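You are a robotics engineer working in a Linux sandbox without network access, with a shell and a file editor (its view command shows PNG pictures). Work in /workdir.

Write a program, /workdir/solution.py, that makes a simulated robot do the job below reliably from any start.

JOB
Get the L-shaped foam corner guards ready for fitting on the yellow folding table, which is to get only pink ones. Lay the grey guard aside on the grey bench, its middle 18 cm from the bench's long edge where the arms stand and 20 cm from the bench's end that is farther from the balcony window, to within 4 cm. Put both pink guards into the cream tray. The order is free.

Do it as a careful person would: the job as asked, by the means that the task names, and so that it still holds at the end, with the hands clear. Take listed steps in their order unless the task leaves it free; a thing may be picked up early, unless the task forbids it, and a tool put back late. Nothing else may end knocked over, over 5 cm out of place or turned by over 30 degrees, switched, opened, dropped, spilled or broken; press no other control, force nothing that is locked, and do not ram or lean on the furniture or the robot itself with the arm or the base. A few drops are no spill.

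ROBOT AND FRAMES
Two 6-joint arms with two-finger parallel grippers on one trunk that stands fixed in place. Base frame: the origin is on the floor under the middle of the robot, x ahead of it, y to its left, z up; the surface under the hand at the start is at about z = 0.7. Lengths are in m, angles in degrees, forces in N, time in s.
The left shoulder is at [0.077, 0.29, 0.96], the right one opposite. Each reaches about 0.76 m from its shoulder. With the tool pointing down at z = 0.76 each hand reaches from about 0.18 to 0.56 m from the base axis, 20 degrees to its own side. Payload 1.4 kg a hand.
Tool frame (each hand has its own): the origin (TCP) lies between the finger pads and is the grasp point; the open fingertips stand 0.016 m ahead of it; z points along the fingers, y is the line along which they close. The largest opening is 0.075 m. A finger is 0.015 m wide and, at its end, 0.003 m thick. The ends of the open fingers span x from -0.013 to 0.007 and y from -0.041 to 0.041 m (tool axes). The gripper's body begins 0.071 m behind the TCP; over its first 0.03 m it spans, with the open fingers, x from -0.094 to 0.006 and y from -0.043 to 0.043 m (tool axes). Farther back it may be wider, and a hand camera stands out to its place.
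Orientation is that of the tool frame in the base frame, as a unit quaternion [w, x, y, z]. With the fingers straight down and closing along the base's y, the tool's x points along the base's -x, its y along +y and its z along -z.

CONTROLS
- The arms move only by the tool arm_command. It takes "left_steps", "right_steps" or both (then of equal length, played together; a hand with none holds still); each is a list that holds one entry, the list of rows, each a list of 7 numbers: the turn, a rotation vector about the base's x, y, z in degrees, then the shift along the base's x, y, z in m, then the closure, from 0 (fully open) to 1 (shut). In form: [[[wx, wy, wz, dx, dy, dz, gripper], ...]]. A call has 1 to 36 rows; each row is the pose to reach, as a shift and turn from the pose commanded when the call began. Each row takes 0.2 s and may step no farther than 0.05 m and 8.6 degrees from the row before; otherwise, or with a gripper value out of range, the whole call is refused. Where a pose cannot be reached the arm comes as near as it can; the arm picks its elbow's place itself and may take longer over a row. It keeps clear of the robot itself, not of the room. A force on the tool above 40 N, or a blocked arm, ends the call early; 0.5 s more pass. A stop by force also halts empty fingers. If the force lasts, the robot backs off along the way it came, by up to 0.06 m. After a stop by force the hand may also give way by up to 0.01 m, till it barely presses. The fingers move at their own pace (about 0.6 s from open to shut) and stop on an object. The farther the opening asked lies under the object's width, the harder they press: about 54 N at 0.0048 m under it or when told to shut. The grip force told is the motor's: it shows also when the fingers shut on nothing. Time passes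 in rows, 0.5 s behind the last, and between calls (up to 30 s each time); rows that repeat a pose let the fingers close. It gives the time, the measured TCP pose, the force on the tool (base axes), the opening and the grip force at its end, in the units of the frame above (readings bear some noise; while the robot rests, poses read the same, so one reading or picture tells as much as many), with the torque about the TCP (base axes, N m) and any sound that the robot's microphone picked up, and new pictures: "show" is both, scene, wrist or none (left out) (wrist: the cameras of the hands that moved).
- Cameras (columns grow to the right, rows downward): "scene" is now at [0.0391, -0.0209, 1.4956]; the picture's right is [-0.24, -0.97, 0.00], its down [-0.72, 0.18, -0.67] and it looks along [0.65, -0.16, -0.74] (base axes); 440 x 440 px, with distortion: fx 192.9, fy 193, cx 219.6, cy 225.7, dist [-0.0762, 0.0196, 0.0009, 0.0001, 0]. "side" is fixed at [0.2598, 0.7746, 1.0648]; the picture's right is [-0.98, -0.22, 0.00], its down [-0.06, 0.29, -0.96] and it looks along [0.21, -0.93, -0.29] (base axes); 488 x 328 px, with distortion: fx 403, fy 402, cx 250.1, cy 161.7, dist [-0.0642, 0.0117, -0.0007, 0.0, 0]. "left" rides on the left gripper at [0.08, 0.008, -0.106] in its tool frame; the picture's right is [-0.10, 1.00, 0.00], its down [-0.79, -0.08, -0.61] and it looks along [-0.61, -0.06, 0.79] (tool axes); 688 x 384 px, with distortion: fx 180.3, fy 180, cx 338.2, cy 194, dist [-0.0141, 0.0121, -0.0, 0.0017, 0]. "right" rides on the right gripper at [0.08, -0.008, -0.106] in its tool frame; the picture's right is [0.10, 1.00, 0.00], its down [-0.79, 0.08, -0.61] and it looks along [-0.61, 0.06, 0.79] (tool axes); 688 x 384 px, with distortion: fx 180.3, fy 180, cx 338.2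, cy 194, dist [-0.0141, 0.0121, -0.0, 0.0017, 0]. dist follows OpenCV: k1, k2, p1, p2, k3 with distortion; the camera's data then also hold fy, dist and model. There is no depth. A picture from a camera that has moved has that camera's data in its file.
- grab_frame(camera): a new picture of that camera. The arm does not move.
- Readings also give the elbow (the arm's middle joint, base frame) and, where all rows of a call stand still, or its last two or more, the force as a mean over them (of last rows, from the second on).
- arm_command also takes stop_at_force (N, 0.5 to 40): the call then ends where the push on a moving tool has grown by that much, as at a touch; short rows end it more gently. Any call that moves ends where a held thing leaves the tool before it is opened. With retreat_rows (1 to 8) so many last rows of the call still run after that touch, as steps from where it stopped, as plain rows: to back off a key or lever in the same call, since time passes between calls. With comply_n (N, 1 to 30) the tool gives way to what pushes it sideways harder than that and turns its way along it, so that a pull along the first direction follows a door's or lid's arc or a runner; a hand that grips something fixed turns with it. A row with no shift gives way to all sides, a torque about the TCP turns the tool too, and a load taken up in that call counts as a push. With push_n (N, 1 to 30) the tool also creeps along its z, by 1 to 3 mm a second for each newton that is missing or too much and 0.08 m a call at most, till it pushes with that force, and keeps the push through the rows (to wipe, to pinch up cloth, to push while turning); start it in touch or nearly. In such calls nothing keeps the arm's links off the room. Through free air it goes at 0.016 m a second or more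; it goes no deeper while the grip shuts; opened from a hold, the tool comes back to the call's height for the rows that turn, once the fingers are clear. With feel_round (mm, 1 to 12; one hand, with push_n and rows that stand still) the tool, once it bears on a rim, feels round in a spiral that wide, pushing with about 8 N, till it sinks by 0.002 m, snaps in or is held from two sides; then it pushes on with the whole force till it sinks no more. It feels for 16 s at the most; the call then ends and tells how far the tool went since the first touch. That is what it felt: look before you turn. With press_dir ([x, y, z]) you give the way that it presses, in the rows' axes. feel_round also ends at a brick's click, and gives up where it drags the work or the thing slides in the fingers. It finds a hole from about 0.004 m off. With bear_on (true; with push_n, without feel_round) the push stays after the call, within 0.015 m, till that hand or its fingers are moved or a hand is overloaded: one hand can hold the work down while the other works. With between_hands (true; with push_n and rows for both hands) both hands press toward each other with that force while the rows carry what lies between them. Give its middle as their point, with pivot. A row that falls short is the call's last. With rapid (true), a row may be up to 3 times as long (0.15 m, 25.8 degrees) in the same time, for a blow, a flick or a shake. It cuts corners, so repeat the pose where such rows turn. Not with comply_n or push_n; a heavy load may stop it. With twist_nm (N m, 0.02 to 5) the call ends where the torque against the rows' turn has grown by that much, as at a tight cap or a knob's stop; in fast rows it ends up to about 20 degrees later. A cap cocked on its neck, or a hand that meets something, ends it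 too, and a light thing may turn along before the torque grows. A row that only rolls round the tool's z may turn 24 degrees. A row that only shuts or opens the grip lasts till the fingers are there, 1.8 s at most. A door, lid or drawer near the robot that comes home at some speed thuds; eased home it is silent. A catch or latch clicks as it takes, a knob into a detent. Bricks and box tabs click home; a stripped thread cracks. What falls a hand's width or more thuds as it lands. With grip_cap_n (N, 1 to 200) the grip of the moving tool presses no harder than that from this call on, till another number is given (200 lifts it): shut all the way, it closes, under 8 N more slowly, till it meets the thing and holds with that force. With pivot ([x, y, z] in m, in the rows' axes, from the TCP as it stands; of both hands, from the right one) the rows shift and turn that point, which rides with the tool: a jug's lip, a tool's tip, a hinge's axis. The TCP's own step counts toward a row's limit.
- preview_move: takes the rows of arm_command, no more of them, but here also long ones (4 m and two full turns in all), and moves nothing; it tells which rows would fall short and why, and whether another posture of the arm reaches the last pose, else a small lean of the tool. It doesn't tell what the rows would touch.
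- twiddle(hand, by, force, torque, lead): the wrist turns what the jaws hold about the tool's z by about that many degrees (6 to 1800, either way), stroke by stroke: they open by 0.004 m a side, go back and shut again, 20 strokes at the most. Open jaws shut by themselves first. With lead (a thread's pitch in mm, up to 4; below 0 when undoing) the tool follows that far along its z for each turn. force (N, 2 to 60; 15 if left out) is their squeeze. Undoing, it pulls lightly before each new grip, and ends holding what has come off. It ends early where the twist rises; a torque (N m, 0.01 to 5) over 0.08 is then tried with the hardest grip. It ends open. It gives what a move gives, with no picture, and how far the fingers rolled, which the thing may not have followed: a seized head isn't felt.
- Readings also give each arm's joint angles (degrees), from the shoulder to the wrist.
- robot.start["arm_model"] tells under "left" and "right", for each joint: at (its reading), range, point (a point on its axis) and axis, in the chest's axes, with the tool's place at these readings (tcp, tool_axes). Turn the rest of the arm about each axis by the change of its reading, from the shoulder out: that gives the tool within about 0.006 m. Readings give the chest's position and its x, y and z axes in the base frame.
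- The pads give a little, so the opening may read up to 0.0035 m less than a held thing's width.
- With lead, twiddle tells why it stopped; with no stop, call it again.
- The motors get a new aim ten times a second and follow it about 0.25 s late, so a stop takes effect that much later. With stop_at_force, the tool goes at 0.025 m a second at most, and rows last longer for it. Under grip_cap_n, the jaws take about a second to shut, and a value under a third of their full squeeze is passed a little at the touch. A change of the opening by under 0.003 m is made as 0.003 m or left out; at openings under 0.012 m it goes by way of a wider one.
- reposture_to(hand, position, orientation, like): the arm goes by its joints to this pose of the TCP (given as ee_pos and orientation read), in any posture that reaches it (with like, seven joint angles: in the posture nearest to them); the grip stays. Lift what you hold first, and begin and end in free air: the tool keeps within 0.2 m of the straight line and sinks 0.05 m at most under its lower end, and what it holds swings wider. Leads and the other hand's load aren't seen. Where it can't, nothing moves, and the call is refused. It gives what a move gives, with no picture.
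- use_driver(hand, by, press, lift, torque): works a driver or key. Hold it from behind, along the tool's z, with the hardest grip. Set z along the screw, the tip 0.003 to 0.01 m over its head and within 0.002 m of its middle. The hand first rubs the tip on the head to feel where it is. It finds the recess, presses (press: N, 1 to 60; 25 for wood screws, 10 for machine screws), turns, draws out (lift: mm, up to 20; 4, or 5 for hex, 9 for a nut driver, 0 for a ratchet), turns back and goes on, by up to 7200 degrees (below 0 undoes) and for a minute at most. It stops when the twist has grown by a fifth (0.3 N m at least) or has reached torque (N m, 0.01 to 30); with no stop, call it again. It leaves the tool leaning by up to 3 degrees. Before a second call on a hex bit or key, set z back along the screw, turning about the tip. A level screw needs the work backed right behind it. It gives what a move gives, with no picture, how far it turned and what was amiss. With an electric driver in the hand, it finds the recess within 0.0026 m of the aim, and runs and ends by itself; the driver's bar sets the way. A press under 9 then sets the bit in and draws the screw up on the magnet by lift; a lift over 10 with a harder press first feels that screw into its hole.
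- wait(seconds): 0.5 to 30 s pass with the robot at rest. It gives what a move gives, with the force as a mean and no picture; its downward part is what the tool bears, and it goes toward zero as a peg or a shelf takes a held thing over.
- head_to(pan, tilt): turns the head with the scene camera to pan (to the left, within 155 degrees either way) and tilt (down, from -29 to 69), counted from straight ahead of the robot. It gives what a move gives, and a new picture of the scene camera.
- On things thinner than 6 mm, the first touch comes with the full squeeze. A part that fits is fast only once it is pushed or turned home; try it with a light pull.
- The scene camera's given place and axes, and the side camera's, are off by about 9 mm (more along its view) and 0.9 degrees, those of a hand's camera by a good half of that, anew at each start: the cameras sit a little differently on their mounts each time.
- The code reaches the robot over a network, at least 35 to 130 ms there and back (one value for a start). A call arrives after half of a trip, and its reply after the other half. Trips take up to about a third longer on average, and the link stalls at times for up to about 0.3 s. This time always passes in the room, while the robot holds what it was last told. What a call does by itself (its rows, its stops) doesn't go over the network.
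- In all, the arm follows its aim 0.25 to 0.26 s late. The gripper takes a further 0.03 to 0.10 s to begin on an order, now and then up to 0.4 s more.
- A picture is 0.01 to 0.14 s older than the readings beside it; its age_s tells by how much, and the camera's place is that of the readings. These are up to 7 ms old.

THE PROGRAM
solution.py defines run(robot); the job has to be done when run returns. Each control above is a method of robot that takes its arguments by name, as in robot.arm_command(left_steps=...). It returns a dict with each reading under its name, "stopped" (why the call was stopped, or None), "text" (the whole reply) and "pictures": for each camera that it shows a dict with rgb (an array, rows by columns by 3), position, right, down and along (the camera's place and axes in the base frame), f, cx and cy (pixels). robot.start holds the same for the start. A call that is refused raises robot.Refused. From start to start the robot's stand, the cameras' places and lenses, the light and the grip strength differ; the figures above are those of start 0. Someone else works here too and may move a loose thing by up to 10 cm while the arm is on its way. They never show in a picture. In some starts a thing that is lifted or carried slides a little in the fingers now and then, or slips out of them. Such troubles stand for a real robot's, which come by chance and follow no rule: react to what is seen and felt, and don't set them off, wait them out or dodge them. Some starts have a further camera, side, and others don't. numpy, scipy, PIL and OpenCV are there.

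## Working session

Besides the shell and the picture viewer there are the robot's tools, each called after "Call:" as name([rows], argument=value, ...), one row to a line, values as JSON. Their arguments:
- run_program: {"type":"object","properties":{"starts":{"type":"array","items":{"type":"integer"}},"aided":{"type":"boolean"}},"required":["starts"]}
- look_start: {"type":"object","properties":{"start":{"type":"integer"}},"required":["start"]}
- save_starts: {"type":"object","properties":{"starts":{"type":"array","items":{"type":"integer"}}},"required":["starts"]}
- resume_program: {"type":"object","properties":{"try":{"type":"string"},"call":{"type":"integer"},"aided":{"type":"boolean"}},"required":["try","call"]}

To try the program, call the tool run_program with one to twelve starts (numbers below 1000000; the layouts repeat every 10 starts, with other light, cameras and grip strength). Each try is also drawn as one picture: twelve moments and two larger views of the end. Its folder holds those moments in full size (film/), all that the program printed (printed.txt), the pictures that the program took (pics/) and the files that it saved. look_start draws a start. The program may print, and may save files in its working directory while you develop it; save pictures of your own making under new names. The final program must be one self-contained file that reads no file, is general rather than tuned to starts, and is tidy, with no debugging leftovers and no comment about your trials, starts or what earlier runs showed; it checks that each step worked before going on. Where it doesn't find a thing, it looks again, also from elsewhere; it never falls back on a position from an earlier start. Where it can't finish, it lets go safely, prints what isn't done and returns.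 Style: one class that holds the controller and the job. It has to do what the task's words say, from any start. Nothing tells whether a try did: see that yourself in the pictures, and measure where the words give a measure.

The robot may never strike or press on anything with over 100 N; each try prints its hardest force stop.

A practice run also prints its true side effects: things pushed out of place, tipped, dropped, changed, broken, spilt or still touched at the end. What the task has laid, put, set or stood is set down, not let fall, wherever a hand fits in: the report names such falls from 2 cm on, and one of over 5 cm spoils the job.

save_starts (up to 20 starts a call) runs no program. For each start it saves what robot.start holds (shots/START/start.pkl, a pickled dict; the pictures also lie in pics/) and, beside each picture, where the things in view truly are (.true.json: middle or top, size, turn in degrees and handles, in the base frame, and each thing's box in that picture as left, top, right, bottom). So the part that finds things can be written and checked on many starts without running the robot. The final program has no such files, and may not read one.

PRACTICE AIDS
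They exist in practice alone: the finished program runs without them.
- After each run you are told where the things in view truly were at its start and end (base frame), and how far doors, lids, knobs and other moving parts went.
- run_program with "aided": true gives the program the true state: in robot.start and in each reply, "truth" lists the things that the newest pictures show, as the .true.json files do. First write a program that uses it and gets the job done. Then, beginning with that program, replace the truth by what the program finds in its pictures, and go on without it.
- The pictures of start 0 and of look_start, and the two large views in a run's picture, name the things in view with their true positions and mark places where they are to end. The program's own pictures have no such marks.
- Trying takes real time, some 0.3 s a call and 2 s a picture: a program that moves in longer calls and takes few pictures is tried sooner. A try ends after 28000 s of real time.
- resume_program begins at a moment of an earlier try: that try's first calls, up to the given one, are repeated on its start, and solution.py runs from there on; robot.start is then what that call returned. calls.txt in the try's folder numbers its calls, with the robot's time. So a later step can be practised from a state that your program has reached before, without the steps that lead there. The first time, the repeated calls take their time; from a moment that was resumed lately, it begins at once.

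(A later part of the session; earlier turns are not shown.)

```bash
cd /workdir && cat dev/wrap.py
```

```text
# ---- development wrapper ----
import pickle, sys, time as _time
_log = []
_dbg = None


def _p(*a):
    print(*a, file=_dbg, flush=True)


class _Robot:
    def __init__(self, robot):
        self._r = robot
        self.start = robot.start
        self.Refused = robot.Refused

    def __getattr__(self, name):
        def call(**kw):
            stack = []
            f = sys._getframe(1)
            while f and len(stack) < 6:
                if f.f_code.co_name not in ("send", "move", "call", "wrapped", "run", "settle"): stack.append(f.f_code.co_name)
                f = f.f_back
            r = getattr(self._r, name)(**kw)
            tag = "/".join(stack[:2])
            _log.append((tag, dict(r), None))
            for h in ("left", "right"):
                if h + "_steps" in kw:
                    _p(f"{len(_log):3d} {r['t']:6.1f} {tag:22s}{h:6s}", np.round(r[h + "_ee_pos"], 4), r[h + "_force"], r[h + "_opening"], r[h + "_grip_force"], r["stopped"] or "")
            if name != "arm_command": _p(f"{len(_log):3d} {r['t']:6.1f} {name}", kw)
            extra = [l for l in r["text"].split("\n") if not l.startswith(("t:", "left_", "right_", "chest", "head", "truth")) and "joints allow" not in l]
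            if extra: _p("     TEXT", [e[:150] for e in extra])
            if "truth" in r and name == "head_to":
                for t in r["truth"]:
                    if "guard" in t["name"] and "yaw" in t: _p("      truth", t["name"], t.get("centre"), round(t["yaw"] + 90, 1), t["tilt"])
            return r
        return call


def _fmt(x):
    if isinstance(x, np.ndarray) and x.shape == (3,): return f"[{x[0]:.4f} {x[1]:.4f} {np.degrees(x[2]):.1f}]"
    if isinstance(x, (tuple, list)): return "(" + ", ".join(_fmt(y) for y in x) + ")"
    if isinstance(x, dict): return f"rise {1000 * x['rise']:.1f}" if "rise" in x else "{}"
    if isinstance(x, (float, np.floating)): return f"{x:.3f}"
    return str(x)


def _trace(name, show=lambda self, a, r: _fmt(r)):
    inner = getattr(GuardSorter, name)

    def wrapped(self, *a, **k):
        state = dict(bench=self.bench, tray=self.tray, grey=self.grey, pinks=list(self.pinks), mount=dict(self.mount), offset=self.head_offset, n=len(_log))
        r = inner(self, *a, **k)
        if name in ("sight_guard", "sight_tray", "transfer", "survey"): _events.append((name, state, a, r))
        _p("      >", name, show(self, a, r))
        return r
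    setattr(GuardSorter, name, wrapped)


_events = []


def run(robot):
    global _dbg
    _dbg = open("debug.txt", "w")
    _trace("scan")
    _trace("spot", lambda s, a, r: a[2] + " " + _fmt(r))
    _trace("sight_guard", lambda s, a, r: "guess " + _fmt(a[2]) + " -> " + _fmt(r))
    _trace("sight_tray", lambda s, a, r: "guess " + _fmt(a[1]) + " -> " + _fmt(r))
    _trace("sight_leaning", lambda s, a, r: "guess " + _fmt(a[2]) + " -> " + _fmt(r))
    _trace("pull_clear", lambda s, a, r: _fmt(a[0]))
    _trace("line_up", lambda s, a, r: f"{r} aim {np.round(s.grip_pose(a[0], a[1], a[2])[0], 4)}")
    _trace("pick", lambda s, a, r: f"{r} aim {np.round(s.grip_pose(a[0], a[1], a[2])[0], 4)}")
    _trace("calibrate", lambda s, a, r: np.round(s.mount[a[0]] * 1000, 1))
    _trace("next_move", lambda s, a, r: _fmt(r and r[:4]))
    _trace("transfer", lambda s, a, r: f"slipped {bool(s.slipped)}")
    _trace("survey", lambda s, a, r: f"bench {_fmt(s.bench)} tray {_fmt(s.tray)} grey {_fmt(s.grey)} pinks {_fmt(s.pinks)} offset {np.round(s.head_offset * 1000)}")
    try:
        GuardSorter(_Robot(robot)).run()
    finally:
        pickle.dump([("start", dict(robot.start), None)] + _log, open("log.pkl", "wb"))
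        pickle.dump(_events, open("events.pkl", "wb"))
```

```bash
cd /workdir && cat dev/core.py | sed -n 420,870p
```

```text
                self.mount[hand] = -np.r_[pose[:2], view["rise"]] * upright
                return

    def finger_pair(self, hand, finger):
        finger = finger + [0, self.reading[hand + "_opening"] / 2, 0]
        return [finger, finger * [1, -1, 1]]

    def hand_view(self, hand):
        place, axes = self.tool(hand)
        view = dict(self.make_view(self.reading["pictures"][hand], axes @ self.mount.get(hand, np.zeros(3))), pivot=place)
        return self.masked(view, ~self.cover(view, [place + part @ axes.T for part in self.finger_pair(hand, FINGER) + [PALM]], 4))

    def unhidden_outline(self, view, shape, kind, guess, tray):
        """Like outline, less what the tray's walls hide of a guard that lies at guess."""
        def outline(pose):
            points, tangents = self.contour(view, shape, pose)
            room = self.wall_distance(tray, guess, self.cast(view, self.stand(np.r_[guess[:2], pose[2]], points), TOP + RIM))
            keep = room >= min(0.003, np.median(room))
            return points[keep], tangents[keep], *CONTRAST[kind]
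        return outline

    def sight_guard(self, hand, kind, guess, doubt, others, shift=0):
        """The pose of a guard lying flat and the rise of its grip, as this hand has to aim at them, or None."""
        view = self.without(self.hand_view(hand), [other + shift for other in others])
        outlines = [self.unhidden_outline(view, self.tipped_shape(over), kind, guess, self.tray + shift) for over in (0, 1)]
        fits = [(*self.scan(view, guess, outlines[over], (doubt, doubt, 10 * doubt, 0.006, 0.04, 0.04)), over) for over in (0, 1)]
        quality, pose, view, over = max(fits, key=lambda fit: fit[0])
        return (pose, view["rise"] - 0.004 * over) if quality > 0.55 else None

    def sight_leaning(self, hand, kind, guess, others):
        """Like sight_guard for a guard that leans on something: leg 1 is its upper leg, to be taken above the tray's rim."""
        view = self.add_features(self.without(self.hand_view(hand), others))
        shapes = [self.tipped_shape(over, tilt, way) for over in (0, 1) for tilt in np.radians([25, 55]) for way in AROUND[::3]]
        found = [(*self.search(view, shape, kind, guess, (0.035, 0.035), AROUND), shape) for shape in shapes]
        fits = [(*self.scan(view, pose, self.outline(view, shape, kind), (0.004, 0.004, 0.1, 0.006, 0.04, 0.04)), shape)
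                for _, pose, shape in sorted(found, key=lambda option: -option[0])[:6]]
        quality, pose, view, shape = max(fits, key=lambda fit: fit[0])
        if quality < 0.5:
            return None
        root, tip = max((self.stand(pose, leg).reshape(2, -1, 3).mean(1) for leg in shape), key=lambda ends: ends[1, 2])
        held, turn = 0.25 * root + 0.75 * tip, np.arctan2(tip[1] - root[1], tip[0] - root[0]) - np.pi / 4
        place = held[:2] - self.to_world([0, 0, turn], GRIP_AT[None])[0]
        return np.r_[place, turn], view["rise"] + max(held[2] - TOP - TALL / 2, OVER_RIM)

    def sight_tray(self, hand, guess, held, others):
        """The tray's pose as this hand has to aim at it while it holds a guard, or None if it is not near the guess."""
        view = self.without(self.hand_view(hand), others)
        lifted = self.tool(hand)[0][2] - TOP - GRIP_HEIGHT
        view = self.masked(view, ~self.silhouette(view, [part + lifted * UP for part in self.guard_shape], held, 8))
        outline = self.outline(view, self.box_shape(TRAY, RIM), "tray")
        fits = [self.scan(view, guess + [x, y, 0], outline, (0.01, 0.01, 0.04, 0.005, 0.04, 0.04))
                for x in (0, -0.055, 0.055) for y in (0, -0.055, 0.055)]
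        quality, pose, _ = fits[0]
        rival = max((fit[0] for fit in fits if self.apart(fit[1], pose) > 0.02), default=0)
        return pose if quality > max(0.6, rival) and self.apart(pose, guess) < 0.022 else None

    # Reach

    @staticmethod
    def arm_geometry(start, hand):
        model = start["arm_model"][hand]
        point, axis = np.array(model["point"]) + start["chest position"], np.array(model["axis"])
        wrist = point[5] + axis[5] * ((point[6] - point[5]) @ axis[5])
        fore, link = point[4] - point[3], wrist - point[4]
        bend = np.arccos(fore @ link / np.linalg.norm(fore) / np.linalg.norm(link))
        return dict(
            base=np.r_[point[0, :2], point[1, 2]], shoulder=np.linalg.norm(point[1, :2] - point[0, :2]),
            upper=np.linalg.norm(point[3] - point[1]), fore=np.linalg.norm(fore), link=np.linalg.norm(link),
            wrist=np.array(model["tool_axes"]) @ (wrist - start["chest position"] - model["tcp"]),
            bend=bend + np.radians(model["range"][4][1] - model["at"][4]), roll=np.radians(model["range"][6][1]))

    @staticmethod
    def tool_axes(heading, lean):
        heading, lean = np.broadcast_arrays(heading, np.radians(lean))
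        ahead = np.stack([np.cos(heading), np.sin(heading), np.zeros(heading.shape)], -1)
        c, s = np.cos(lean)[..., None], np.sin(lean)[..., None]
        return np.stack([-c * ahead - s * UP, np.cross(UP, ahead), s * ahead - c * UP], -1)

    def grip_pose(self, pose, grip, lift=0):
        _, leg, flip, lean = grip
        xy = self.to_world(pose, (GRIP_AT * [1, leg])[None])[..., 0, :]
        place = np.concatenate([xy, np.full(xy.shape[:-1] + (1,), TOP + GRIP_HEIGHT + lift)], -1)
        return place, self.tool_axes(pose[..., 2] + leg * np.pi / 4 + flip * np.pi, lean)

    def reach_margin(self, hand, place, axes):
        """How far, in metres or their like, the arm stays from its full stretch and its wrist's limits."""
        arm = self.arms[hand]
        wrist = place + axes @ arm["wrist"] - arm["base"]
        radius = np.linalg.norm(wrist[..., :2], axis=-1)
        out = wrist * [1, 1, 0] / radius[..., None]
        pitch = np.arctan2(axes[..., 2, 2], (axes[..., 2] * out).sum(-1))
        ahead = radius - arm["shoulder"] - arm["link"] * np.cos(pitch)
        rise = wrist[..., 2] - arm["link"] * np.sin(pitch)
        span = np.hypot(ahead, rise)
        corner = np.arccos(np.clip((span ** 2 + arm["fore"] ** 2 - arm["upper"] ** 2) / (2 * span * arm["fore"]), -1, 1))
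        bend = np.arctan2(rise, ahead) - corner - pitch
        side = np.cross(UP, out)
        roll = np.arctan2((axes[..., 0] * side).sum(-1), (axes[..., 1] * side).sum(-1))
        return np.minimum.reduce([arm["upper"] + arm["fore"] - 0.006 - span, span - 0.2,
                                  0.15 * (arm["bend"] - bend), 0.1 * (arm["roll"] - np.abs(roll))])

    def grip_margin(self, pose, grip):
        return np.minimum(*[self.reach_margin(grip[0], *self.grip_pose(pose, grip, lift)) for lift in (0, CARRY)])

    # Planning

    def clearance(self, poses, points, others):
        spots = self.to_world(poses, points)
        gaps = [self.wall_distance(self.tray, poses, spots)] + [self.guard_distance(other, spots) for other in others]
        return np.minimum.reduce(gaps).min(-1)

    def pose_grid(self, frame, xs, ys, turns=24):
        grid = np.stack(np.meshgrid(xs, ys, np.arange(turns) * 2 * np.pi / turns), -1).reshape(-1, 3)
        return np.c_[self.to_world(frame, grid[:, :2]), grid[:, 2] + frame[2]]

    def tray_spots(self, others):
        """Free poses in the tray and their merit; the first guard keeps to one side to leave room."""
        poses = self.pose_grid(self.tray, np.arange(-0.045, 0.046, 0.005), np.arange(-0.055, 0.056, 0.005))
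        room = self.clearance(poses, self.guard_outline, others)
        keep = (self.box_distance(self.tray, TRAY, self.to_world(poses, self.guard_outline)).max(-1) < 0) & (room > 0.004)
        first = not any(self.in_tray(other) for other in others)
        merit = 4 * np.minimum(room, 0.015) + (0.6 * self.apart(poses, self.tray) if first else np.minimum(room, 0.03))
        return poses[keep], merit[keep]

    def bench_spots(self, poses, others):
        outline = self.to_world(poses, self.guard_outline)
        room = np.minimum.reduce([self.clearance(poses, self.guard_outline, others),
                                  self.box_distance(self.tray, TRAY, outline).min(-1),
                                  -self.box_distance(self.bench, BENCH, outline).max(-1) - 0.015])
        return poses[room > 0.005], room[room > 0.005]

    def relay_spots(self, guard, others):
        grid = self.pose_grid(self.bench, np.arange(-0.09, 0.091, 0.015), np.arange(-0.5, 0.5, 0.02), 12)
        poses, room = self.bench_spots(grid, others)
        return poses, np.minimum(room, 0.04) - 0.02 * self.apart(poses, guard)

    def aside_spots(self, others):
        offsets = np.arange(-0.025, 0.026, 0.005)
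        poses, room = self.bench_spots(self.pose_grid(self.aside(), offsets, offsets), others)
        miss = self.apart(poses, self.aside())
        keep = miss < ASIDE_TOLERANCE - 0.002
        return poses[keep], 2 * (np.minimum(room, 0.015) - miss)[keep]

    def finger_marks(self, grip, gap, depth=1.0):
        """Where the fingers stand round a guard, in its frame, with this share of their tapered ends let down."""
        place, axes = self.grip_pose(np.zeros(3), grip)
        finger = np.vstack([FINGERTIP[:3], FINGERTIP[:3] + depth * (FINGERTIP[3:] - FINGERTIP[:3])]) + [0, gap / 2, 0]
        return (place + np.vstack([finger, finger * [1, -1, 1]]) @ axes.T)[:, :2]

    def ease(self, poses, grip, gap, others):
        """Merit of a grip at these poses: reach to spare and room for the fingers."""
        room = self.clearance(poses, self.finger_marks(grip, gap), others)
        reach = self.grip_margin(poses, grip)
        return np.where(reach > 0, np.minimum(reach, 0.025) + 2 * np.minimum(room, 0.015), -np.inf)

    def pick_ease(self, poses, grip, others):
        cost = LEAN_COST[grip[3]] + 0.005 * grip[2] + 0.02 * self.failed[1:].count(grip[:2])
        return self.ease(poses, grip, PICK_OPEN, others) - cost

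    def best_spot(self, spots, grip, guard, others):
        poses, merit = spots
        if not len(poses):
            return -np.inf, None
        turn = self.turned(poses, guard)
        score = np.where(turn < 1.9, merit + self.ease(poses, grip, DROP_OPEN, others) - 0.004 * turn, -np.inf)
        return score.max(), poses[score.argmax()]

    def best_move(self, guard, spots, grips, others):
        """The best way to set a guard on one of the spots with a single grip, as (merit, grip, spot)."""
        moves = [(-np.inf, None, None)]
        for grip in grips:
            ease = self.pick_ease(guard, grip, others)
            if np.isfinite(ease):
                merit, spot = self.best_spot(spots, grip, guard, others)
                moves.append((ease + merit, grip, spot))
        return max(moves, key=lambda move: move[0])

    def plan(self, guard, spots, others):
        """A grip and where to set the guard down: on one of the spots, or on the way there for a better grip."""
        direct = self.best_move(guard, spots, self.grips, others)
        poses, merit = self.relay_spots(guard, others)
        onward = np.max([self.pick_ease(poses, grip, others) + self.best_spot(spots, grip, guard, others)[0] for grip in self.grips], 0)
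        if direct[0] < onward.max() - 0.035:
            better = onward > direct[0] + 0.02
            relay = self.best_move(guard, (poses[better], (onward + merit)[better]), self.grips, others)
            if np.isfinite(relay[0]):
                return relay[1:]
        return direct[1:]

    # Motion

    def tool(self, hand):
        w, x, y, z = self.reading[hand + "_orientation"]
        return np.array(self.reading[hand + "_ee_pos"]), Rotation.from_quat([x, y, z, w]).as_matrix()

    def move(self, hand, path, step, **options):
        """Go through the (place, axes) of path in steps of this length; False if the move was stopped."""
        origin, facing = place, axes = self.aim[hand]
        rows = []
        for next_place, next_axes in path:
            turn = Rotation.from_matrix(next_axes @ axes.T).as_rotvec()
            count = int(np.ceil(max(1, np.linalg.norm(next_place - place) / step, np.degrees(np.linalg.norm(turn)) / 7)))
            for share in np.arange(1, count + 1) / count:
                total = Rotation.from_rotvec(share * turn) * Rotation.from_matrix(axes @ facing.T)
                rows.append([*total.as_rotvec(degrees=True), *(place + share * (next_place - place) - origin),
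                             1 - self.gap[hand] / FULL_OPEN])
            place, axes = next_place, next_axes
        if len(rows) > 35:
            halfway = (origin + rows[34][3:6], Rotation.from_rotvec(rows[34][:3], degrees=True).as_matrix() @ facing)
            return self.send(hand, rows[:35], halfway) and self.move(hand, path[-1:], step, **options)
        return self.send(hand, rows, (place, axes), **options)

    def send(self, hand, rows, end, **options):
        self.reading = self.robot.arm_command(**{hand + "_steps": [np.array(rows + rows[-1:]).tolist()]}, **options)
        self.aim[hand] = self.tool(hand) if self.reading["stopped"] else end
        return not self.reading["stopped"]

    def settle(self, hand, place, axes, step=0.015, **options):
        """Move so that the measured tool, which trails its command, comes to the place."""
        return self.move(hand, [(place + self.aim[hand][0] - self.tool(hand)[0], axes)], step, **options)

    def set_gap(self, hand, gap, **options):
        self.gap[hand] = gap
        self.move(hand, [self.aim[hand]] * 2, 1, **options)

    def park(self, hand):
        """Go straight up from among the things, then back to the robot's side."""
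        side = 1 if hand == "left" else -1
        home = np.array([0.22, side * 0.55, TOP + 0.25])
        place, axes = self.aim[hand]
        if np.linalg.norm(place - home) < 0.01:
            return
        path = [(home, self.tool_axes(side * np.radians(55), 15))]
        if place[2] < TOP + 0.09:
            self.move(hand, [(np.r_[place[:2], TOP + 0.1], axes)], 0.02)
        if place[2] < TOP + 0.13:
            path.insert(0, (np.r_[place[:2] + 0.12 * (self.arms[hand]["base"] - place)[:2], TOP + 0.14], axes))
        self.move(hand, path, 0.045)

    # The job

    def holding(self, hand):
        return self.gap[hand] == 0 and HELD[0] < self.reading[hand + "_opening"] < HELD[1]

    def let_go(self, hand, gap):
        self.set_gap(hand, gap)
        if self.reading[hand + "_opening"] < gap - 0.006:
            self.set_gap(hand, gap)

    def hover(self, guard, grip):
        """Bring the open hand over a guard and take a picture."""
        hand = grip[0]
        self.gap[hand] = PICK_OPEN
        place, axes = self.grip_pose(guard, grip)
        back = (self.arms[hand]["base"] - place) * [1, 1, 0]
        back /= np.linalg.norm(back)
        return (self.move(hand, [(place + 0.12 * UP + 0.05 * back, axes)], 0.045)
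                and self.move(hand, [(place + 0.08 * UP + 0.02 * back, axes)], 0.03, show="wrist"))

    def close_in(self, kind, guard, grip, others):
        """Come down over a guard, looking twice. Gives what sight_guard gives, or None if it is not where expected."""
        hand = grip[0]
        seen = self.sight_guard(hand, kind, guard, 0.018, others)
        if seen is None:
            return None
        pose, rise = seen
        offset = self.head_offset + (pose - guard) * [1, 1, 0]
        if np.linalg.norm(offset) < 0.045:
            self.head_offset = offset
        if self.apart(pose, guard) > (0.045 if self.failed else 0.025) or self.turned(pose, guard) > 0.6:
            return None
        if self.grip_margin(pose, grip) < -0.004 or not self.settle(hand, *self.grip_pose(pose, grip, 0.038 + rise), show="wrist"):
            return None
        seen = self.sight_guard(hand, kind, pose, 0.006, others, (pose - guard) * [1, 1, 0])
        return seen if seen is not None and self.apart(seen[0], pose) < 0.015 else None

    def line_up(self, pose, grip, rise):
        """Come down to just over the rim in short steps, which take up the joints' friction; True if right above the grip."""
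        for _ in range(3):
            for lift in (0.05, 0.04, 0.03, 0.02, 0.012, 0.004):
                place, axes = self.grip_pose(pose, grip, rise + OVER_RIM + lift)
                if not self.settle(grip[0], place, axes):
                    return False
            if self.apart(self.tool(grip[0])[0], place) < 0.0025:
                return True
        return False

    def pick(self, pose, grip, rise):
        """Lower the hand and close it; it shuts fully only on something as thick as a guard."""
        hand = grip[0]
        place, axes = self.grip_pose(pose, grip, rise)
        for _ in range(2):
            free = self.settle(hand, place, axes)
            miss = np.linalg.norm(self.tool(hand)[0] - place)
            if not (free and 0.004 < miss < 0.013):
                break
        if free and miss < 0.01:
            self.set_gap(hand, PINCH, grip_cap_n=GRIP_FORCE)
            if PINCH + 0.003 < self.reading[hand + "_opening"] < HELD[1]:
                self.gap[hand] = 0
            else:
                self.let_go(hand, PICK_OPEN)
        return self.holding(hand)

    def carry(self, pose, grip, rise, **options):
        hand = grip[0]
        return self.holding(hand) and self.move(hand, [self.grip_pose(pose, grip, CARRY + rise)], 0.025, **options) and self.holding(hand)

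    def set_down(self, pose, grip, rise):
        """Lower the guard and let go; True if it stayed in the fingers all the way down."""
        hand = grip[0]
        level = TOP + GRIP_HEIGHT + rise
        for lift in (0.04, 0, 0):
            if self.holding(hand) and self.tool(hand)[0][2] > level + lift + 0.004:
                self.settle(hand, *self.grip_pose(pose, grip, lift + rise))
        arrived = self.holding(hand) and self.tool(hand)[0][2] < level + 0.015
        self.let_go(hand, DROP_OPEN)
        return arrived

    def aim_into_tray(self, hand, spot, shift, others):
        """Where to lower a guard held over its spot in the tray, or None if the tray has to be found anew."""
        tray = self.sight_tray(hand, self.tray + shift, spot + shift, [other + shift for other in others])
        if tray is None:
            return spot + shift if len(self.failed) > 1 else None
        return np.r_[self.to_world(tray, self.to_local(self.tray, spot[None, :2]))[0], spot[2] + tray[2] - self.tray[2]]

    def lay_flat(self, hand, kind, guess, others):
        """Lift a guard off whatever it leans on and lay it on the open bench."""
        seen = self.sight_leaning(hand, kind, guess, others)
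        if seen is None:
            return
        pose, rise = seen
        grips = [grip for grip in self.grips if grip[:2] == (hand, 1)]
        _, grip, spot = self.best_move(pose, self.relay_spots(pose, others), grips, others)
        if grip and self.hover(pose, grip) and self.settle(hand, *self.grip_pose(pose, grip, 0.038 + rise)) and self.pick(pose, grip, rise):
            self.set_down(spot if self.carry(pose, grip, rise) and self.carry(spot, grip, rise) else pose, grip, 0.6 * rise)

    def pull_clear(self, guard, grip, rise, shift, others):
        """Take a crowded guard by its top, with a fingertip in the gap beside it, and draw it into the open."""
        marks, steps = self.finger_marks(grip, PICK_OPEN, 0.4), np.linspace(-1, 1, 31)
        entries, ends = (self.pose_grid(guard, span * steps, span * steps, 1) for span in (0.016, 0.03))
        play = max(self.clearance(guard, self.guard_outline, others), -0.005)
        room = np.minimum(self.clearance(entries, marks, others) - play, self.guard_distance(guard, self.to_world(entries, marks)).min(-1))
        best = np.argmax(np.minimum(room, 0.008) - 0.1 * self.apart(entries, guard))
        merit = np.minimum(self.clearance(ends, self.guard_outline, others), 0.025) + self.ease(ends, grip, PICK_OPEN, others)
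        merit -= 0.1 * self.apart(ends, guard) + np.maximum(self.box_distance(self.bench, BENCH, ends[:, :2]) + 0.05, 0)
        entry, way = entries[best] + shift, ends[merit.argmax()] - guard
        if room[best] > 0 and self.line_up(entry, grip, rise) and self.pick(entry, grip, rise + SHALLOW):
            for pose, lift in ((entry, 0.012), (entry + way, 0.012), (entry + way, 0.002)):
                self.settle(grip[0], *self.grip_pose(pose, grip, rise + SHALLOW + lift), 0.01)
            self.let_go(grip[0], DROP_OPEN)

    def transfer(self, kind, guard, grip, spot, others):
        """Move one guard; True if it was set down on the spot. Whatever goes amiss, the hand ends empty."""
        hand = grip[0]
        if hand not in self.mount:
            self.calibrate(hand)
        if not self.hover(guard, grip):
            return False
        look = "grey in tray" if kind == "grey" and self.box_distance(self.tray, TRAY, guard[:2]) < 0.015 else kind
        seen = self.close_in(look, guard, grip, others)
        if seen is None:
            if self.failed:
                self.lay_flat(hand, look, guard, others)
            return False
        pose, rise = seen
        shift, into_tray, target = (pose - guard) * [1, 1, 0], self.in_tray(spot), None
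        room = self.clearance(pose - shift, self.finger_marks(grip, PICK_OPEN), others)
        if room < 0.006:
            self.pull_clear(pose - shift, grip, rise, shift, others)
            return False
        if not ((room > 0.012 or self.line_up(pose, grip, rise)) and self.pick(pose, grip, rise)):
            return False
        if self.carry(pose, grip, rise) and self.carry(spot + shift, grip, rise, show="wrist" if into_tray else "none"):
            target = self.aim_into_tray(hand, spot, shift, others) if into_tray else spot + shift
        if target is None:
            self.carry(pose, grip, rise)
        self.slipped = None if self.set_down(pose if target is None else target, grip, rise) else (kind, others)
        return target is not None and not self.slipped

    def guards(self):
        return self.pinks + ([] if self.grey is None else [self.grey])

    def open_moves(self):
        """The guards that are not in their places, as (kind, pose), the next to be moved first."""
        moves = [("pink", pink) for pink in sorted(self.pinks, key=lambda pink: self.apart(pink, self.tray)) if not self.in_tray(pink)]
        if self.grey is not None and self.apart(self.grey, self.aside()) > ASIDE_TOLERANCE:
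            moves.insert(0, ("grey", self.grey))
        return moves

    def next_move(self):
        """Plan the next move. A guard that slipped is taken up again; after many failures another guard goes first."""
        moves = self.open_moves()
        if self.slipped:
            kind, untouched = self.slipped
            fallen = [guard for guard in self.guards() if (guard is self.grey) == (kind == "grey")]
            fallen.sort(key=lambda guard: -min((self.apart(guard, other) for other in untouched), default=0))
            moves = [(kind, guard) for guard in fallen[:1]] + [move for move in moves if not fallen or move[1] is not fallen[0]]
        if len(self.failed) >= 6:
            moves.reverse()
        for kind, guard in moves:
            others = [other for other in self.guards() if other is not guard]
            grip, spot = self.plan(guard, self.aside_spots(others) if kind == "grey" else self.tray_spots(others), others)
            if grip:
                return kind, guard, grip, spot, others
        return None

    def work(self):
        self.survey()
        for _ in range(ROUNDS):
            move = None if self.tray is None else self.next_move()
            if move is None:
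                break
            self.failed = [] if self.transfer(*move) else self.failed + [move[2][:2]]
            self.survey()

    def give_up(self):
        """Set down what a hand still holds, right below it, and draw the hands back."""
        for hand, (place, axes) in self.aim.items():
            if self.gap[hand] == 0:
                self.move(hand, [(np.r_[place[:2], TOP + GRIP_HEIGHT], axes)], 0.015)
                self.let_go(hand, DROP_OPEN)
            self.park(hand)

    def report(self):
        if self.tray is None:
            print("Not done: the bench or the tray was not found.")
            return
        problems = [f"the {kind} guard at {np.round(guard[:2], 2)} is not in its place" for kind, guard in self.open_moves()]
        problems += ["the grey guard was not found"] * (self.grey is None) + ["a pink guard was not found"] * (2 - len(self.pinks))
        problems += ["a guard that slipped was not set down anew"] * bool(self.slipped)
        print("Not done: " + "; ".join(problems) + "." if problems else "Done: the grey guard lies aside and both pink guards are in the tray.")

    def run(self):
        try:
            self.work()
        except self.robot.Refused as refusal:
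            print("A move was refused:", refusal)
            with suppress(self.robot.Refused):
                self.give_up()
        self.report()


def run(robot):
    GuardSorter(robot).run()
```

```bash
cd /workdir && cat dev/core.py dev/wrap.py > solution.py && python3 -c "import ast;ast.parse(open('solution.py').read())" && ls runs | tail -8
```

```text
012_start2
013_start3
013_start4
013_start5
014_start5
015_start5
016_start5
017_start5
```

Call:
run_program(starts=[0,1,2,5,7,9], aided=true)

```text
start 0: the program ran to its end; ended at 146 s after 60 calls; force stops 0; side effects: none; picture: runs/018_start0/film.png
truly, at the start (base frame, m): spare corner guard middle [0.512, -0.08, 0.719], turned -90.0 degrees; grey bench top [0.465, 0.105, 0.7], turned -90.0 degrees; corner guard middle [0.492, 0.12, 0.717], turned -90.0 degrees; guard tray middle [0.49, -0.08, 0.717], turned -90.0 degrees; corner guard middle [0.512, 0.28, 0.717], turned -90.0 degrees
truly, at the end (base frame, m): spare corner guard middle [0.496, -0.304, 0.717], turned -92.0 degrees; grey bench top [0.465, 0.105, 0.7], turned -90.0 degrees; corner guard middle [0.452, -0.039, 0.719], turned -45.0 degrees; guard tray middle [0.49, -0.08, 0.717], turned -90.0 degrees; corner guard middle [0.465, -0.128, 0.719], turned -40.0 degrees
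truly, parts that move: spray bottle trigger turns from 0 (shut) to 20 (open) degrees: -0 at the start, -0 to -0 on the way, -0 at the end
Done: the grey guard lies aside and both pink guards are in the tray.

start 1: the program ran to its end; ended at 142 s after 59 calls; force stops 0; side effects: none; picture: runs/018_start1/film.png
truly, at the start (base frame, m): spare corner guard middle [0.562, -0.08, 0.719], turned -90.0 degrees; grey bench top [0.515, 0.105, 0.7], turned -90.0 degrees; corner guard middle [0.542, 0.12, 0.717], turned -90.0 degrees; guard tray middle [0.54, -0.08, 0.717], turned -90.0 degrees; corner guard middle [0.562, 0.28, 0.717], turned -90.0 degrees
truly, at the end (base frame, m): spare corner guard middle [0.552, -0.293, 0.717], turned -88.0 degrees; grey bench top [0.515, 0.105, 0.7], turned -90.0 degrees; corner guard middle [0.502, -0.043, 0.719], turned -134.0 degrees; guard tray middle [0.543, -0.082, 0.717], turned -90.0 degrees; corner guard middle [0.567, -0.101, 0.719], turned -91.0 degrees
truly, parts that move: inner table legs turns from 0 (shut) to 60 (open) degrees: -0 at the start, -0 to -0 on the way, -0 at the end
Done: the grey guard lies aside and both pink guards are in the tray.

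start 2: the program ran to its end; ended at 146 s after 61 calls; force stops 0; side effects: none; picture: runs/018_start2/film.png
truly, at the start (base frame, m): spare corner guard middle [0.512, -0.13, 0.719], turned -90.0 degrees; grey bench top [0.465, 0.055, 0.7], turned -90.0 degrees; corner guard middle [0.492, 0.07, 0.717], turned -90.0 degrees; guard tray middle [0.49, -0.13, 0.717], turned -90.0 degrees; corner guard middle [0.512, 0.23, 0.717], turned -90.0 degrees
truly, at the end (base frame, m): spare corner guard middle [0.504, -0.355, 0.717], turned -86.0 degrees; grey bench top [0.465, 0.055, 0.7], turned -90.0 degrees; corner guard middle [0.46, -0.077, 0.719], turned -140.0 degrees; guard tray middle [0.49, -0.13, 0.717], turned -90.0 degrees; corner guard middle [0.519, -0.152, 0.719], turned -89.0 degrees
truly, parts that move: spray bottle trigger turns from 0 (shut) to 20 (open) degrees: -0 at the start, -0 to -0 on the way, -0 at the end; inner table legs turns from 0 (shut) to 60 (open) degrees: -0 at the start, -0 to -0 on the way, -0 at the end
Done: the grey guard lies aside and both pink guards are in the tray.

start 5: the program ran to its end; ended at 144 s after 59 calls; force stops 0; side effects: none; picture: runs/018_start5/film.png
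truly, at the start (base frame, m): spare corner guard middle [0.512, -0.13, 0.719], turned -90.0 degrees; grey bench top [0.465, 0.055, 0.7], turned -90.0 degrees; corner guard middle [0.492, 0.07, 0.717], turned -90.0 degrees; guard tray middle [0.49, -0.13, 0.717], turned -90.0 degrees; corner guard middle [0.512, 0.23, 0.717], turned -90.0 degrees
truly, at the end (base frame, m): spare corner guard middle [0.498, -0.341, 0.717], turned -81.0 degrees; grey bench top [0.465, 0.055, 0.7], turned -90.0 degrees; corner guard middle [0.461, -0.099, 0.719], turned -140.0 degrees; guard tray middle [0.49, -0.13, 0.717], turned -90.0 degrees; corner guard middle [0.52, -0.153, 0.719], turned -99.0 degrees
truly, parts that move: inner table legs turns from 0 (shut) to 60 (open) degrees: -0 at the start, -0 to -0 on the way, -0 at the end
Done: the grey guard lies aside and both pink guards are in the tray.

start 7: the program ran to its end; ended at 143 s after 59 calls; force stops 0; side effects: none; picture: runs/018_start7/film.png
truly, at the start (base frame, m): spare corner guard middle [0.562, -0.08, 0.719], turned -90.0 degrees; grey bench top [0.515, 0.105, 0.7], turned -90.0 degrees; corner guard middle [0.542, 0.12, 0.717], turned -90.0 degrees; guard tray middle [0.54, -0.08, 0.717], turned -90.0 degrees; corner guard middle [0.562, 0.28, 0.717], turned -90.0 degrees
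truly, at the end (base frame, m): spare corner guard middle [0.551, -0.304, 0.717], turned -88.0 degrees; grey bench top [0.515, 0.105, 0.7], turned -90.0 degrees; corner guard middle [0.498, -0.044, 0.719], turned -131.0 degrees; guard tray middle [0.54, -0.08, 0.717], turned -90.0 degrees; corner guard middle [0.564, -0.105, 0.719], turned -90.0 degrees
truly, parts that move: spray bottle trigger turns from 0 (shut) to 20 (open) degrees: -0 at the start, -0 to -0 on the way, -0 at the end; inner table legs turns from 0 (shut) to 60 (open) degrees: -0 at the start, -0 to -0 on the way, -0 at the end
Done: the grey guard lies aside and both pink guards are in the tray.

start 9: the program ran to its end; ended at 143 s after 60 calls; force stops 0; side effects: none; picture: runs/018_start9/film.png
truly, at the start (base frame, m): spare corner guard middle [0.512, -0.13, 0.719], turned -90.0 degrees; grey bench top [0.465, 0.055, 0.7], turned -90.0 degrees; corner guard middle [0.492, 0.07, 0.717], turned -90.0 degrees; guard tray middle [0.49, -0.13, 0.717], turned -90.0 degrees; corner guard middle [0.512, 0.23, 0.717], turned -90.0 degrees
truly, at the end (base frame, m): spare corner guard middle [0.497, -0.338, 0.717], turned -78.0 degrees; grey bench top [0.465, 0.055, 0.7], turned -90.0 degrees; corner guard middle [0.452, -0.096, 0.719], turned -127.0 degrees; guard tray middle [0.496, -0.141, 0.717], turned -91.0 degrees; corner guard middle [0.525, -0.163, 0.719], turned -87.0 degrees
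truly, parts that move: inner table legs turns from 0 (shut) to 60 (open) degrees: -0 at the start, -0 to -0 on the way, -0 at the end
Done: the grey guard lies aside and both pink guards are in the tray.
```

```bash
cd /workdir && ls runs/018_start9 runs/018_start9/pics | head -60 && cat runs/018_start9/debug.txt
```

```text
runs/018_start9:
calls.txt
debug.txt
events.pkl
film
film.png
log.pkl
pics
printed.txt
solution.py

runs/018_start9/pics:
000_left.json
000_left.png
000_right.json
000_right.png
000_scene.json
000_scene.png
000_side.json
000_side.png
004_scene.json
004_scene.png
005_right.json
005_right.png
008_right.json
008_right.png
009_right.json
009_right.png
024_scene.json
024_scene.png
025_left.json
025_left.png
028_left.json
028_left.png
029_left.json
029_left.png
036_left.json
036_left.png
044_scene.json
044_scene.png
047_left.json
047_left.png
048_left.json
048_left.png
062_scene.json
062_scene.png
065_right.json
065_right.png
066_right.json
066_right.png
071_right.json
071_right.png
079_scene.json
079_scene.png
  1    3.0 park/survey           left   [0.2182 0.5479 0.9497] [-2.1, -5.1, -1.4] 0.0749 0.0 
  2    5.5 park/survey           right  [ 0.2182 -0.5461  0.9495] [-0.2, 2.8, -3.2] 0.0749 0.1 
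  3    6.8 head_to {'pan': -8, 'tilt': 55}
      truth spare corner guard [0.512, -0.13, 0.719] 0.0 90
      truth corner guard [0.492, 0.07, 0.717] 0.0 90
      truth guard tray [0.49, -0.13, 0.717] 0.0 0
      truth corner guard [0.512, 0.23, 0.717] 0.0 90
      > spot tray (0.712, [0.4853 -0.1244 0.3])
      > spot pink (0.762, [0.4885 0.0764 1.7])
      > spot pink (0.745, [0.5086 0.2370 0.3])
      > spot grey in tray (0.749, [0.5087 -0.1251 1.1])
      > spot grey (0.474, [0.5815 -0.2656 33.0])
      > survey bench [0.4591 0.0619 0.1] tray [0.4853 -0.1244 0.3] grey [0.5087 -0.1251 1.1] pinks ([0.4885 0.0764 1.7], [0.5086 0.2370 0.3]) offset [0. 0. 0.]
      > next_move (grey, [0.5087 -0.1251 1.1], (right, 1, 0, 25), [0.4951 -0.3430 0.1])
  4   12.5 calibrate/transfer    right  [ 0.407  -0.1016  0.9013] [-4.8, -2.7, -0.7] 0.0661 0.0 
      > scan (0.715, [-0.0007 0.0006 0.0], rise -1.9)
      > calibrate [ 0.7  0.6 -1.9]
  5   14.8 hover/transfer        right  [ 0.4719 -0.1183  0.8446] [-5.3, -1.2, 0.5] 0.0661 0.0 
  6   16.0 hover/transfer        right  [ 0.4978 -0.1074  0.8053] [-4.6, -1.6, 0.1] 0.0661 0.0 
      > scan (0.882, [0.5081 -0.1258 -3.8], rise 7.2)
      > scan (0.665, [0.5095 -0.1244 -3.2], rise 3.0)
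      > sight_guard guess [0.5087 -0.1251 1.1] -> ([0.5081 -0.1258 -3.8], 0.007)
  7   17.9 close_in/transfer     right  [ 0.5213 -0.0997  0.7674] [-6.4, -3.0, 1.6] 0.0661 0.0 
      > scan (0.857, [0.5069 -0.1247 -3.5], rise 7.2)
      > scan (0.637, [0.5060 -0.1253 -4.2], rise 4.0)
      > sight_guard guess [0.5081 -0.1258 -3.8] -> ([0.5069 -0.1247 -3.5], 0.007)
  8   19.8 pick/transfer         right  [ 0.5238 -0.0979  0.7336] [0.6, 0.5, 1.9] 0.0661 0.0 
  9   20.8 pick/transfer         right  [ 0.5177 -0.1008  0.7258] [2.0, 1.9, 0.4] 0.0661 0.0 
 10   24.8 set_gap/pick          right  [ 0.5169 -0.0992  0.7252] [-3.1, -0.5, 1.7] 0.0276 8.6 
      > pick True aim [ 0.5191 -0.1002  0.7292]
 11   26.3 carry/transfer        right  [ 0.5168 -0.102   0.786 ] [8.3, 4.3, -2.8] 0.0255 9.5 
 12   28.9 carry/transfer        right  [ 0.503  -0.317   0.7881] [3.9, -0.4, -2.4] 0.0248 5.0 
 13   30.1 set_down/transfer     right  [ 0.5078 -0.3171  0.7826] [2.5, -0.7, 0.5] 0.0248 5.0 
 14   31.6 set_down/transfer     right  [ 0.5044 -0.3178  0.7277] [1.5, 0.5, 1.6] 0.0248 4.7 
 15   33.0 set_gap/let_go        right  [ 0.5032 -0.3174  0.7269] [-1.7, 1.0, 2.3] 0.0458 0.0 
      > transfer slipped False
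 16   34.6 park/survey           right  [ 0.4962 -0.3164  0.7918] [1.7, 1.0, -1.9] 0.0458 0.1 
 17   38.7 park/survey           right  [ 0.2209 -0.5483  0.9501] [-0.2, 3.0, -0.8] 0.0458 0.2 
 18   39.8 head_to {'pan': -8, 'tilt': 55}
      truth spare corner guard [0.497, -0.338, 0.717] 12.0 90
      truth corner guard [0.492, 0.07, 0.717] 0.0 90
      truth guard tray [0.496, -0.134, 0.717] -1.0 0
      truth corner guard [0.512, 0.23, 0.717] 0.0 90
      > spot tray (0.828, [0.4886 -0.1288 -0.9])
      > spot pink (0.755, [0.4879 0.0757 0.7])
      > spot pink (0.747, [0.5072 0.2366 -0.1])
      > spot grey in tray (0.317, [0.4257 -0.0349 316.0])
      > spot grey (0.706, [0.4922 -0.3325 11.1])
      > survey bench [0.4581 0.0614 0.1] tray [0.4886 -0.1288 -0.9] grey [0.4922 -0.3325 11.1] pinks ([0.4879 0.0757 0.7], [0.5072 0.2366 -0.1]) offset [-1. -1.  0.]
      > next_move (pink, [0.4879 0.0757 0.7], (left, 1, 0, 30), [0.4492 -0.0882 314.1])
 19   48.3 calibrate/transfer    left   [0.4066 0.1003 0.9012] [-3.8, 2.9, -1.4] 0.0661 0.1 
      > scan (0.694, [-0.0001 -0.0006 -0.0], rise -5.1)
      > calibrate [ 0.1 -0.6 -5.1]
 20   51.0 hover/transfer        left   [0.4504 0.1192 0.8438] [-4.1, 2.4, 0.3] 0.0661 0.1 
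 21   52.2 hover/transfer        left   [0.4776 0.1074 0.8051] [-5.0, 2.3, 0.5] 0.0661 0.0 
      > scan (0.780, [0.4912 0.0629 -2.1], rise 2.9)
      > scan (0.469, [0.4892 0.0621 -2.4], rise 1.1)
      > sight_guard guess [0.4879 0.0757 0.7] -> ([0.4912 0.0629 -2.1], 0.003)
 22   54.3 close_in/transfer     left   [0.5051 0.0905 0.7642] [-4.9, 4.3, 1.4] 0.0661 0.2 
      > scan (0.758, [0.4893 0.0617 -1.7], rise 2.4)
      > scan (0.563, [0.4886 0.0607 -2.5], rise 0.8)
      > sight_guard guess [0.4912 0.0629 -2.1] -> ([0.4893 0.0617 -1.7], 0.002)
 23   56.2 pick/transfer         left   [0.5047 0.0856 0.7271] [0.7, 0.5, 2.3] 0.0661 0.0 
 24   57.1 pick/transfer         left   [0.4999 0.0874 0.7215] [2.6, -0.8, 1.6] 0.0658 0.2 
 25   61.1 set_gap/pick          left   [0.4999 0.0861 0.7211] [4.3, -1.9, -0.6] 0.0273 9.3 
      > pick True aim [0.5007 0.0866 0.7244]
 26   62.5 carry/transfer        left   [0.4982 0.0887 0.7813] [3.8, -2.9, -1.5] 0.0252 5.0 
 27   64.8 carry/transfer        left   [ 0.4793 -0.0911  0.7945] [-3.4, 4.6, 0.7] 0.0252 5.4 
      > scan (1.000, [0.4870 -0.1465 -3.5], rise 5.4)
      > scan (0.580, [0.4899 -0.1875 -1.3], rise -6.2)
      > scan (0.468, [0.5061 -0.1077 -3.8], rise 4.4)
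      > scan (0.789, [0.4316 -0.1414 -3.4], rise 3.6)
      > scan (0.472, [0.4387 -0.1883 -1.1], rise -5.9)
      > scan (0.317, [0.4469 -0.0985 -2.6], rise 12.3)
      > scan (0.753, [0.5192 -0.1453 -1.9], rise -14.2)
      > scan (0.781, [0.5074 -0.1867 -1.8], rise -8.4)
      > scan (0.457, [0.5123 -0.1080 -3.9], rise 0.6)
      > sight_tray guess [0.4900 -0.1427 -0.9] -> [0.4870 -0.1465 -3.5]
 28   67.6 set_down/transfer     left   [ 0.4758 -0.0952  0.7652] [1.2, -0.9, 2.5] 0.0252 5.1 
 29   69.0 set_down/transfer     left   [ 0.4746 -0.097   0.7266] [-0.5, 1.0, 1.5] 0.0252 4.7 
 30   70.4 set_gap/let_go        left   [ 0.4759 -0.0978  0.7263] [1.3, -1.1, 0.7] 0.0462 0.0 
      > transfer slipped False
 31   72.1 park/survey           left   [ 0.4709 -0.0919  0.7881] [-1.0, 1.0, -1.5] 0.0462 0.0 
 32   76.3 park/survey           left   [0.2182 0.5482 0.9486] [-2.5, -4.1, -2.0] 0.0462 0.1 
 33   77.3 head_to {'pan': -8, 'tilt': 55}
      truth spare corner guard [0.497, -0.338, 0.717] 12.0 90
      truth corner guard [0.452, -0.096, 0.719] -37.0 90
      truth guard tray [0.496, -0.141, 0.717] -1.0 0
      truth corner guard [0.512, 0.23, 0.717] 0.0 90
      > spot tray (0.802, [0.4939 -0.1482 -0.8])
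      > spot pink (0.745, [0.5099 0.2226 0.2])
      > spot pink (0.710, [0.4501 -0.1053 323.8])
      > spot grey in tray (0.259, [0.5656 -0.0580 218.9])
      > spot grey (0.713, [0.4962 -0.3455 11.3])
      > survey bench [0.4620 0.0481 0.1] tray [0.4939 -0.1482 -0.8] grey [0.4962 -0.3455 11.3] pinks ([0.5099 0.2226 0.2], [0.4501 -0.1053 323.8]) offset [  3. -13.   0.]
      > next_move (pink, [0.5099 0.2226 0.2], (left, 1, 0, 25), [0.4168 0.1280 0.1])
 34   84.2 hover/transfer        left   [0.4701 0.253  0.8449] [-5.3, 1.7, 0.0] 0.0661 0.1 
 35   85.4 hover/transfer        left   [0.498  0.2494 0.805 ] [-5.0, 1.9, 1.5] 0.0661 0.2 
      > scan (0.831, [0.5109 0.2265 -2.1], rise 3.3)
      > scan (0.490, [0.5120 0.2263 -2.8], rise 0.9)
      > sight_guard guess [0.5099 0.2226 0.2] -> ([0.5109 0.2265 -2.1], 0.003)
 36   87.5 close_in/transfer     left   [0.5237 0.2512 0.7635] [-5.2, 0.2, 1.2] 0.0661 0.0 
      > scan (0.779, [0.5107 0.2289 -2.2], rise 3.3)
      > scan (0.589, [0.5101 0.2284 -2.4], rise 0.7)
      > sight_guard guess [0.5109 0.2265 -2.1] -> ([0.5107 0.2289 -2.2], 0.003)
 37   89.5 pick/transfer         left   [0.5271 0.2523 0.7281] [0.6, -2.0, 1.5] 0.0661 0.0 
 38   90.4 pick/transfer         left   [0.5209 0.2537 0.7226] [0.9, -2.0, 0.4] 0.0661 0.2 
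 39   94.3 set_gap/pick          left   [0.5201 0.2541 0.721 ] [-0.6, -0.2, 0.2] 0.0276 8.7 
      > pick True aim [0.5222 0.2537 0.7253]
 40   95.7 carry/transfer        left   [0.5192 0.2534 0.7832] [-0.9, 0.1, -2.0] 0.0255 4.7 
 41   97.6 carry/transfer        left   [0.4278 0.16   0.785 ] [3.1, -1.2, -1.6] 0.0248 5.2 
 42   98.8 set_down/transfer     left   [0.432  0.158  0.7751] [0.1, 0.7, 1.5] 0.0248 5.2 
 43  100.3 set_down/transfer     left   [0.4269 0.1595 0.7248] [-0.6, 0.3, 2.0] 0.0248 5.6 
 44  101.7 set_gap/let_go        left   [0.4267 0.1597 0.7236] [0.3, 0.5, 2.3] 0.0458 0.1 
      > transfer slipped False
 45  103.3 park/survey           left   [0.4208 0.1626 0.7932] [1.0, 0.3, -2.3] 0.0458 0.0 
 46  106.4 park/survey           left   [0.2198 0.5483 0.9503] [-2.1, -4.3, -2.0] 0.0458 0.0 
 47  107.5 head_to {'pan': -8, 'tilt': 55}
      truth spare corner guard [0.497, -0.338, 0.717] 12.0 90
      truth corner guard [0.452, -0.096, 0.719] -37.0 90
      truth guard tray [0.496, -0.141, 0.717] -1.0 0
      truth corner guard [0.422, 0.145, 0.717] 9.0 90
      > spot tray (0.803, [0.4942 -0.1444 -0.7])
      > spot pink (0.765, [0.4213 0.1415 11.4])
      > spot pink (0.711, [0.4508 -0.1017 324.3])
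      > spot grey in tray (0.211, [0.4350 -0.1289 33.6])
      > spot grey (0.711, [0.4968 -0.3419 11.2])
      > survey bench [0.4626 0.0519 0.1] tray [0.4942 -0.1444 -0.7] grey [0.4968 -0.3419 11.2] pinks ([0.4213 0.1415 11.4], [0.4508 -0.1017 324.3]) offset [  4. -10.   0.]
      > next_move (pink, [0.4213 0.1415 11.4], (right, 1, 0, 30), [0.5190 -0.1647 -0.7])
 48  115.6 hover/transfer        right  [0.3997 0.1273 0.8468] [-5.1, -6.7, 0.3] 0.0658 0.1 
 49  116.7 hover/transfer        right  [0.418  0.1527 0.8087] [-4.6, -7.6, 0.7] 0.0658 0.1 
      > scan (0.802, [0.4100 0.1581 6.4], rise 12.8)
      > scan (0.629, [0.4110 0.1603 7.6], rise 6.9)
      > sight_guard guess [0.4213 0.1415 11.4] -> ([0.4100 0.1581 6.4], 0.013)
 50  119.0 close_in/transfer     right  [0.4178 0.1866 0.7731] [5.8, 6.7, 0.4] 0.0658 0.0 
      > scan (0.784, [0.4086 0.1605 6.0], rise 12.0)
      > scan (0.521, [0.4092 0.1614 6.1], rise 6.9)
      > sight_guard guess [0.4100 0.1581 6.4] -> ([0.4086 0.1605 6.0], 0.012)
 51  121.0 pick/transfer         right  [0.4153 0.1852 0.7341] [-0.6, -0.6, 1.3] 0.0658 0.1 
 52  125.2 set_gap/pick          right  [0.4164 0.1889 0.7331] [8.7, 12.0, 0.0] 0.0273 8.3 
      > pick True aim [0.4165 0.1867 0.734 ]
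 53  127.1 carry/transfer        right  [0.4151 0.1835 0.7871] [3.3, 2.9, -2.0] 0.0245 6.2 
 54  130.5 carry/transfer        right  [ 0.5168 -0.1199  0.7932] [4.2, 1.2, -3.0] 0.0245 5.7 
      > scan (0.970, [0.4905 -0.1362 -4.8], rise 6.2)
      > scan (0.790, [0.4813 -0.1320 -2.7], rise -3.8)
      > scan (0.740, [0.4908 -0.0881 -2.8], rise -4.6)
      > scan (0.599, [0.4443 -0.1289 -0.6], rise 9.0)
      > scan (0.549, [0.4510 -0.1403 0.7], rise 8.5)
      > scan (0.482, [0.4328 -0.0916 -1.4], rise -5.5)
      > scan (0.551, [0.5161 -0.1222 0.4], rise 1.2)
      > scan (0.470, [0.5392 -0.1427 0.6], rise 8.0)
      > scan (0.539, [0.5146 -0.0887 -1.0], rise -6.8)
      > sight_tray guess [0.4815 -0.1253 -0.7] -> [0.4905 -0.1362 -4.8]
 55  133.5 set_down/transfer     right  [ 0.5269 -0.1321  0.7849] [2.6, 0.8, 0.4] 0.0245 5.2 
 56  135.1 set_down/transfer     right  [ 0.5285 -0.133   0.7361] [-0.5, 1.1, 1.6] 0.0245 4.9 
 57  136.4 set_gap/let_go        right  [ 0.5285 -0.1333  0.736 ] [0.0, 1.2, 1.2] 0.0465 0.0 
      > transfer slipped False
 58  138.0 park/survey           right  [ 0.5215 -0.1368  0.7905] [0.8, 0.2, -3.1] 0.0465 0.0 
 59  142.0 park/survey           right  [ 0.2207 -0.5487  0.9491] [-1.2, 3.5, -1.8] 0.0465 0.0 
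 60  143.0 head_to {'pan': -8, 'tilt': 55}
      truth spare corner guard [0.497, -0.338, 0.717] 12.0 90
      truth corner guard [0.452, -0.096, 0.719] -37.0 90
      truth guard tray [0.496, -0.141, 0.717] -1.0 0
      truth corner guard [0.525, -0.163, 0.719] 3.0 90
      > spot tray (0.762, [0.4828 -0.1281 -0.7])
      > spot pink (0.695, [0.4396 -0.0854 325.3])
      > spot pink (0.666, [0.5147 -0.1527 6.8])
      > spot grey in tray (0.321, [0.4178 -0.2041 46.3])
      > spot grey (0.712, [0.4856 -0.3253 11.2])
      > survey bench [0.4513 0.0682 0.1] tray [0.4828 -0.1281 -0.7] grey [0.4856 -0.3253 11.2] pinks ([0.4396 -0.0854 325.3], [0.5147 -0.1527 6.8]) offset [-8.  7.  0.]
      > next_move None
```

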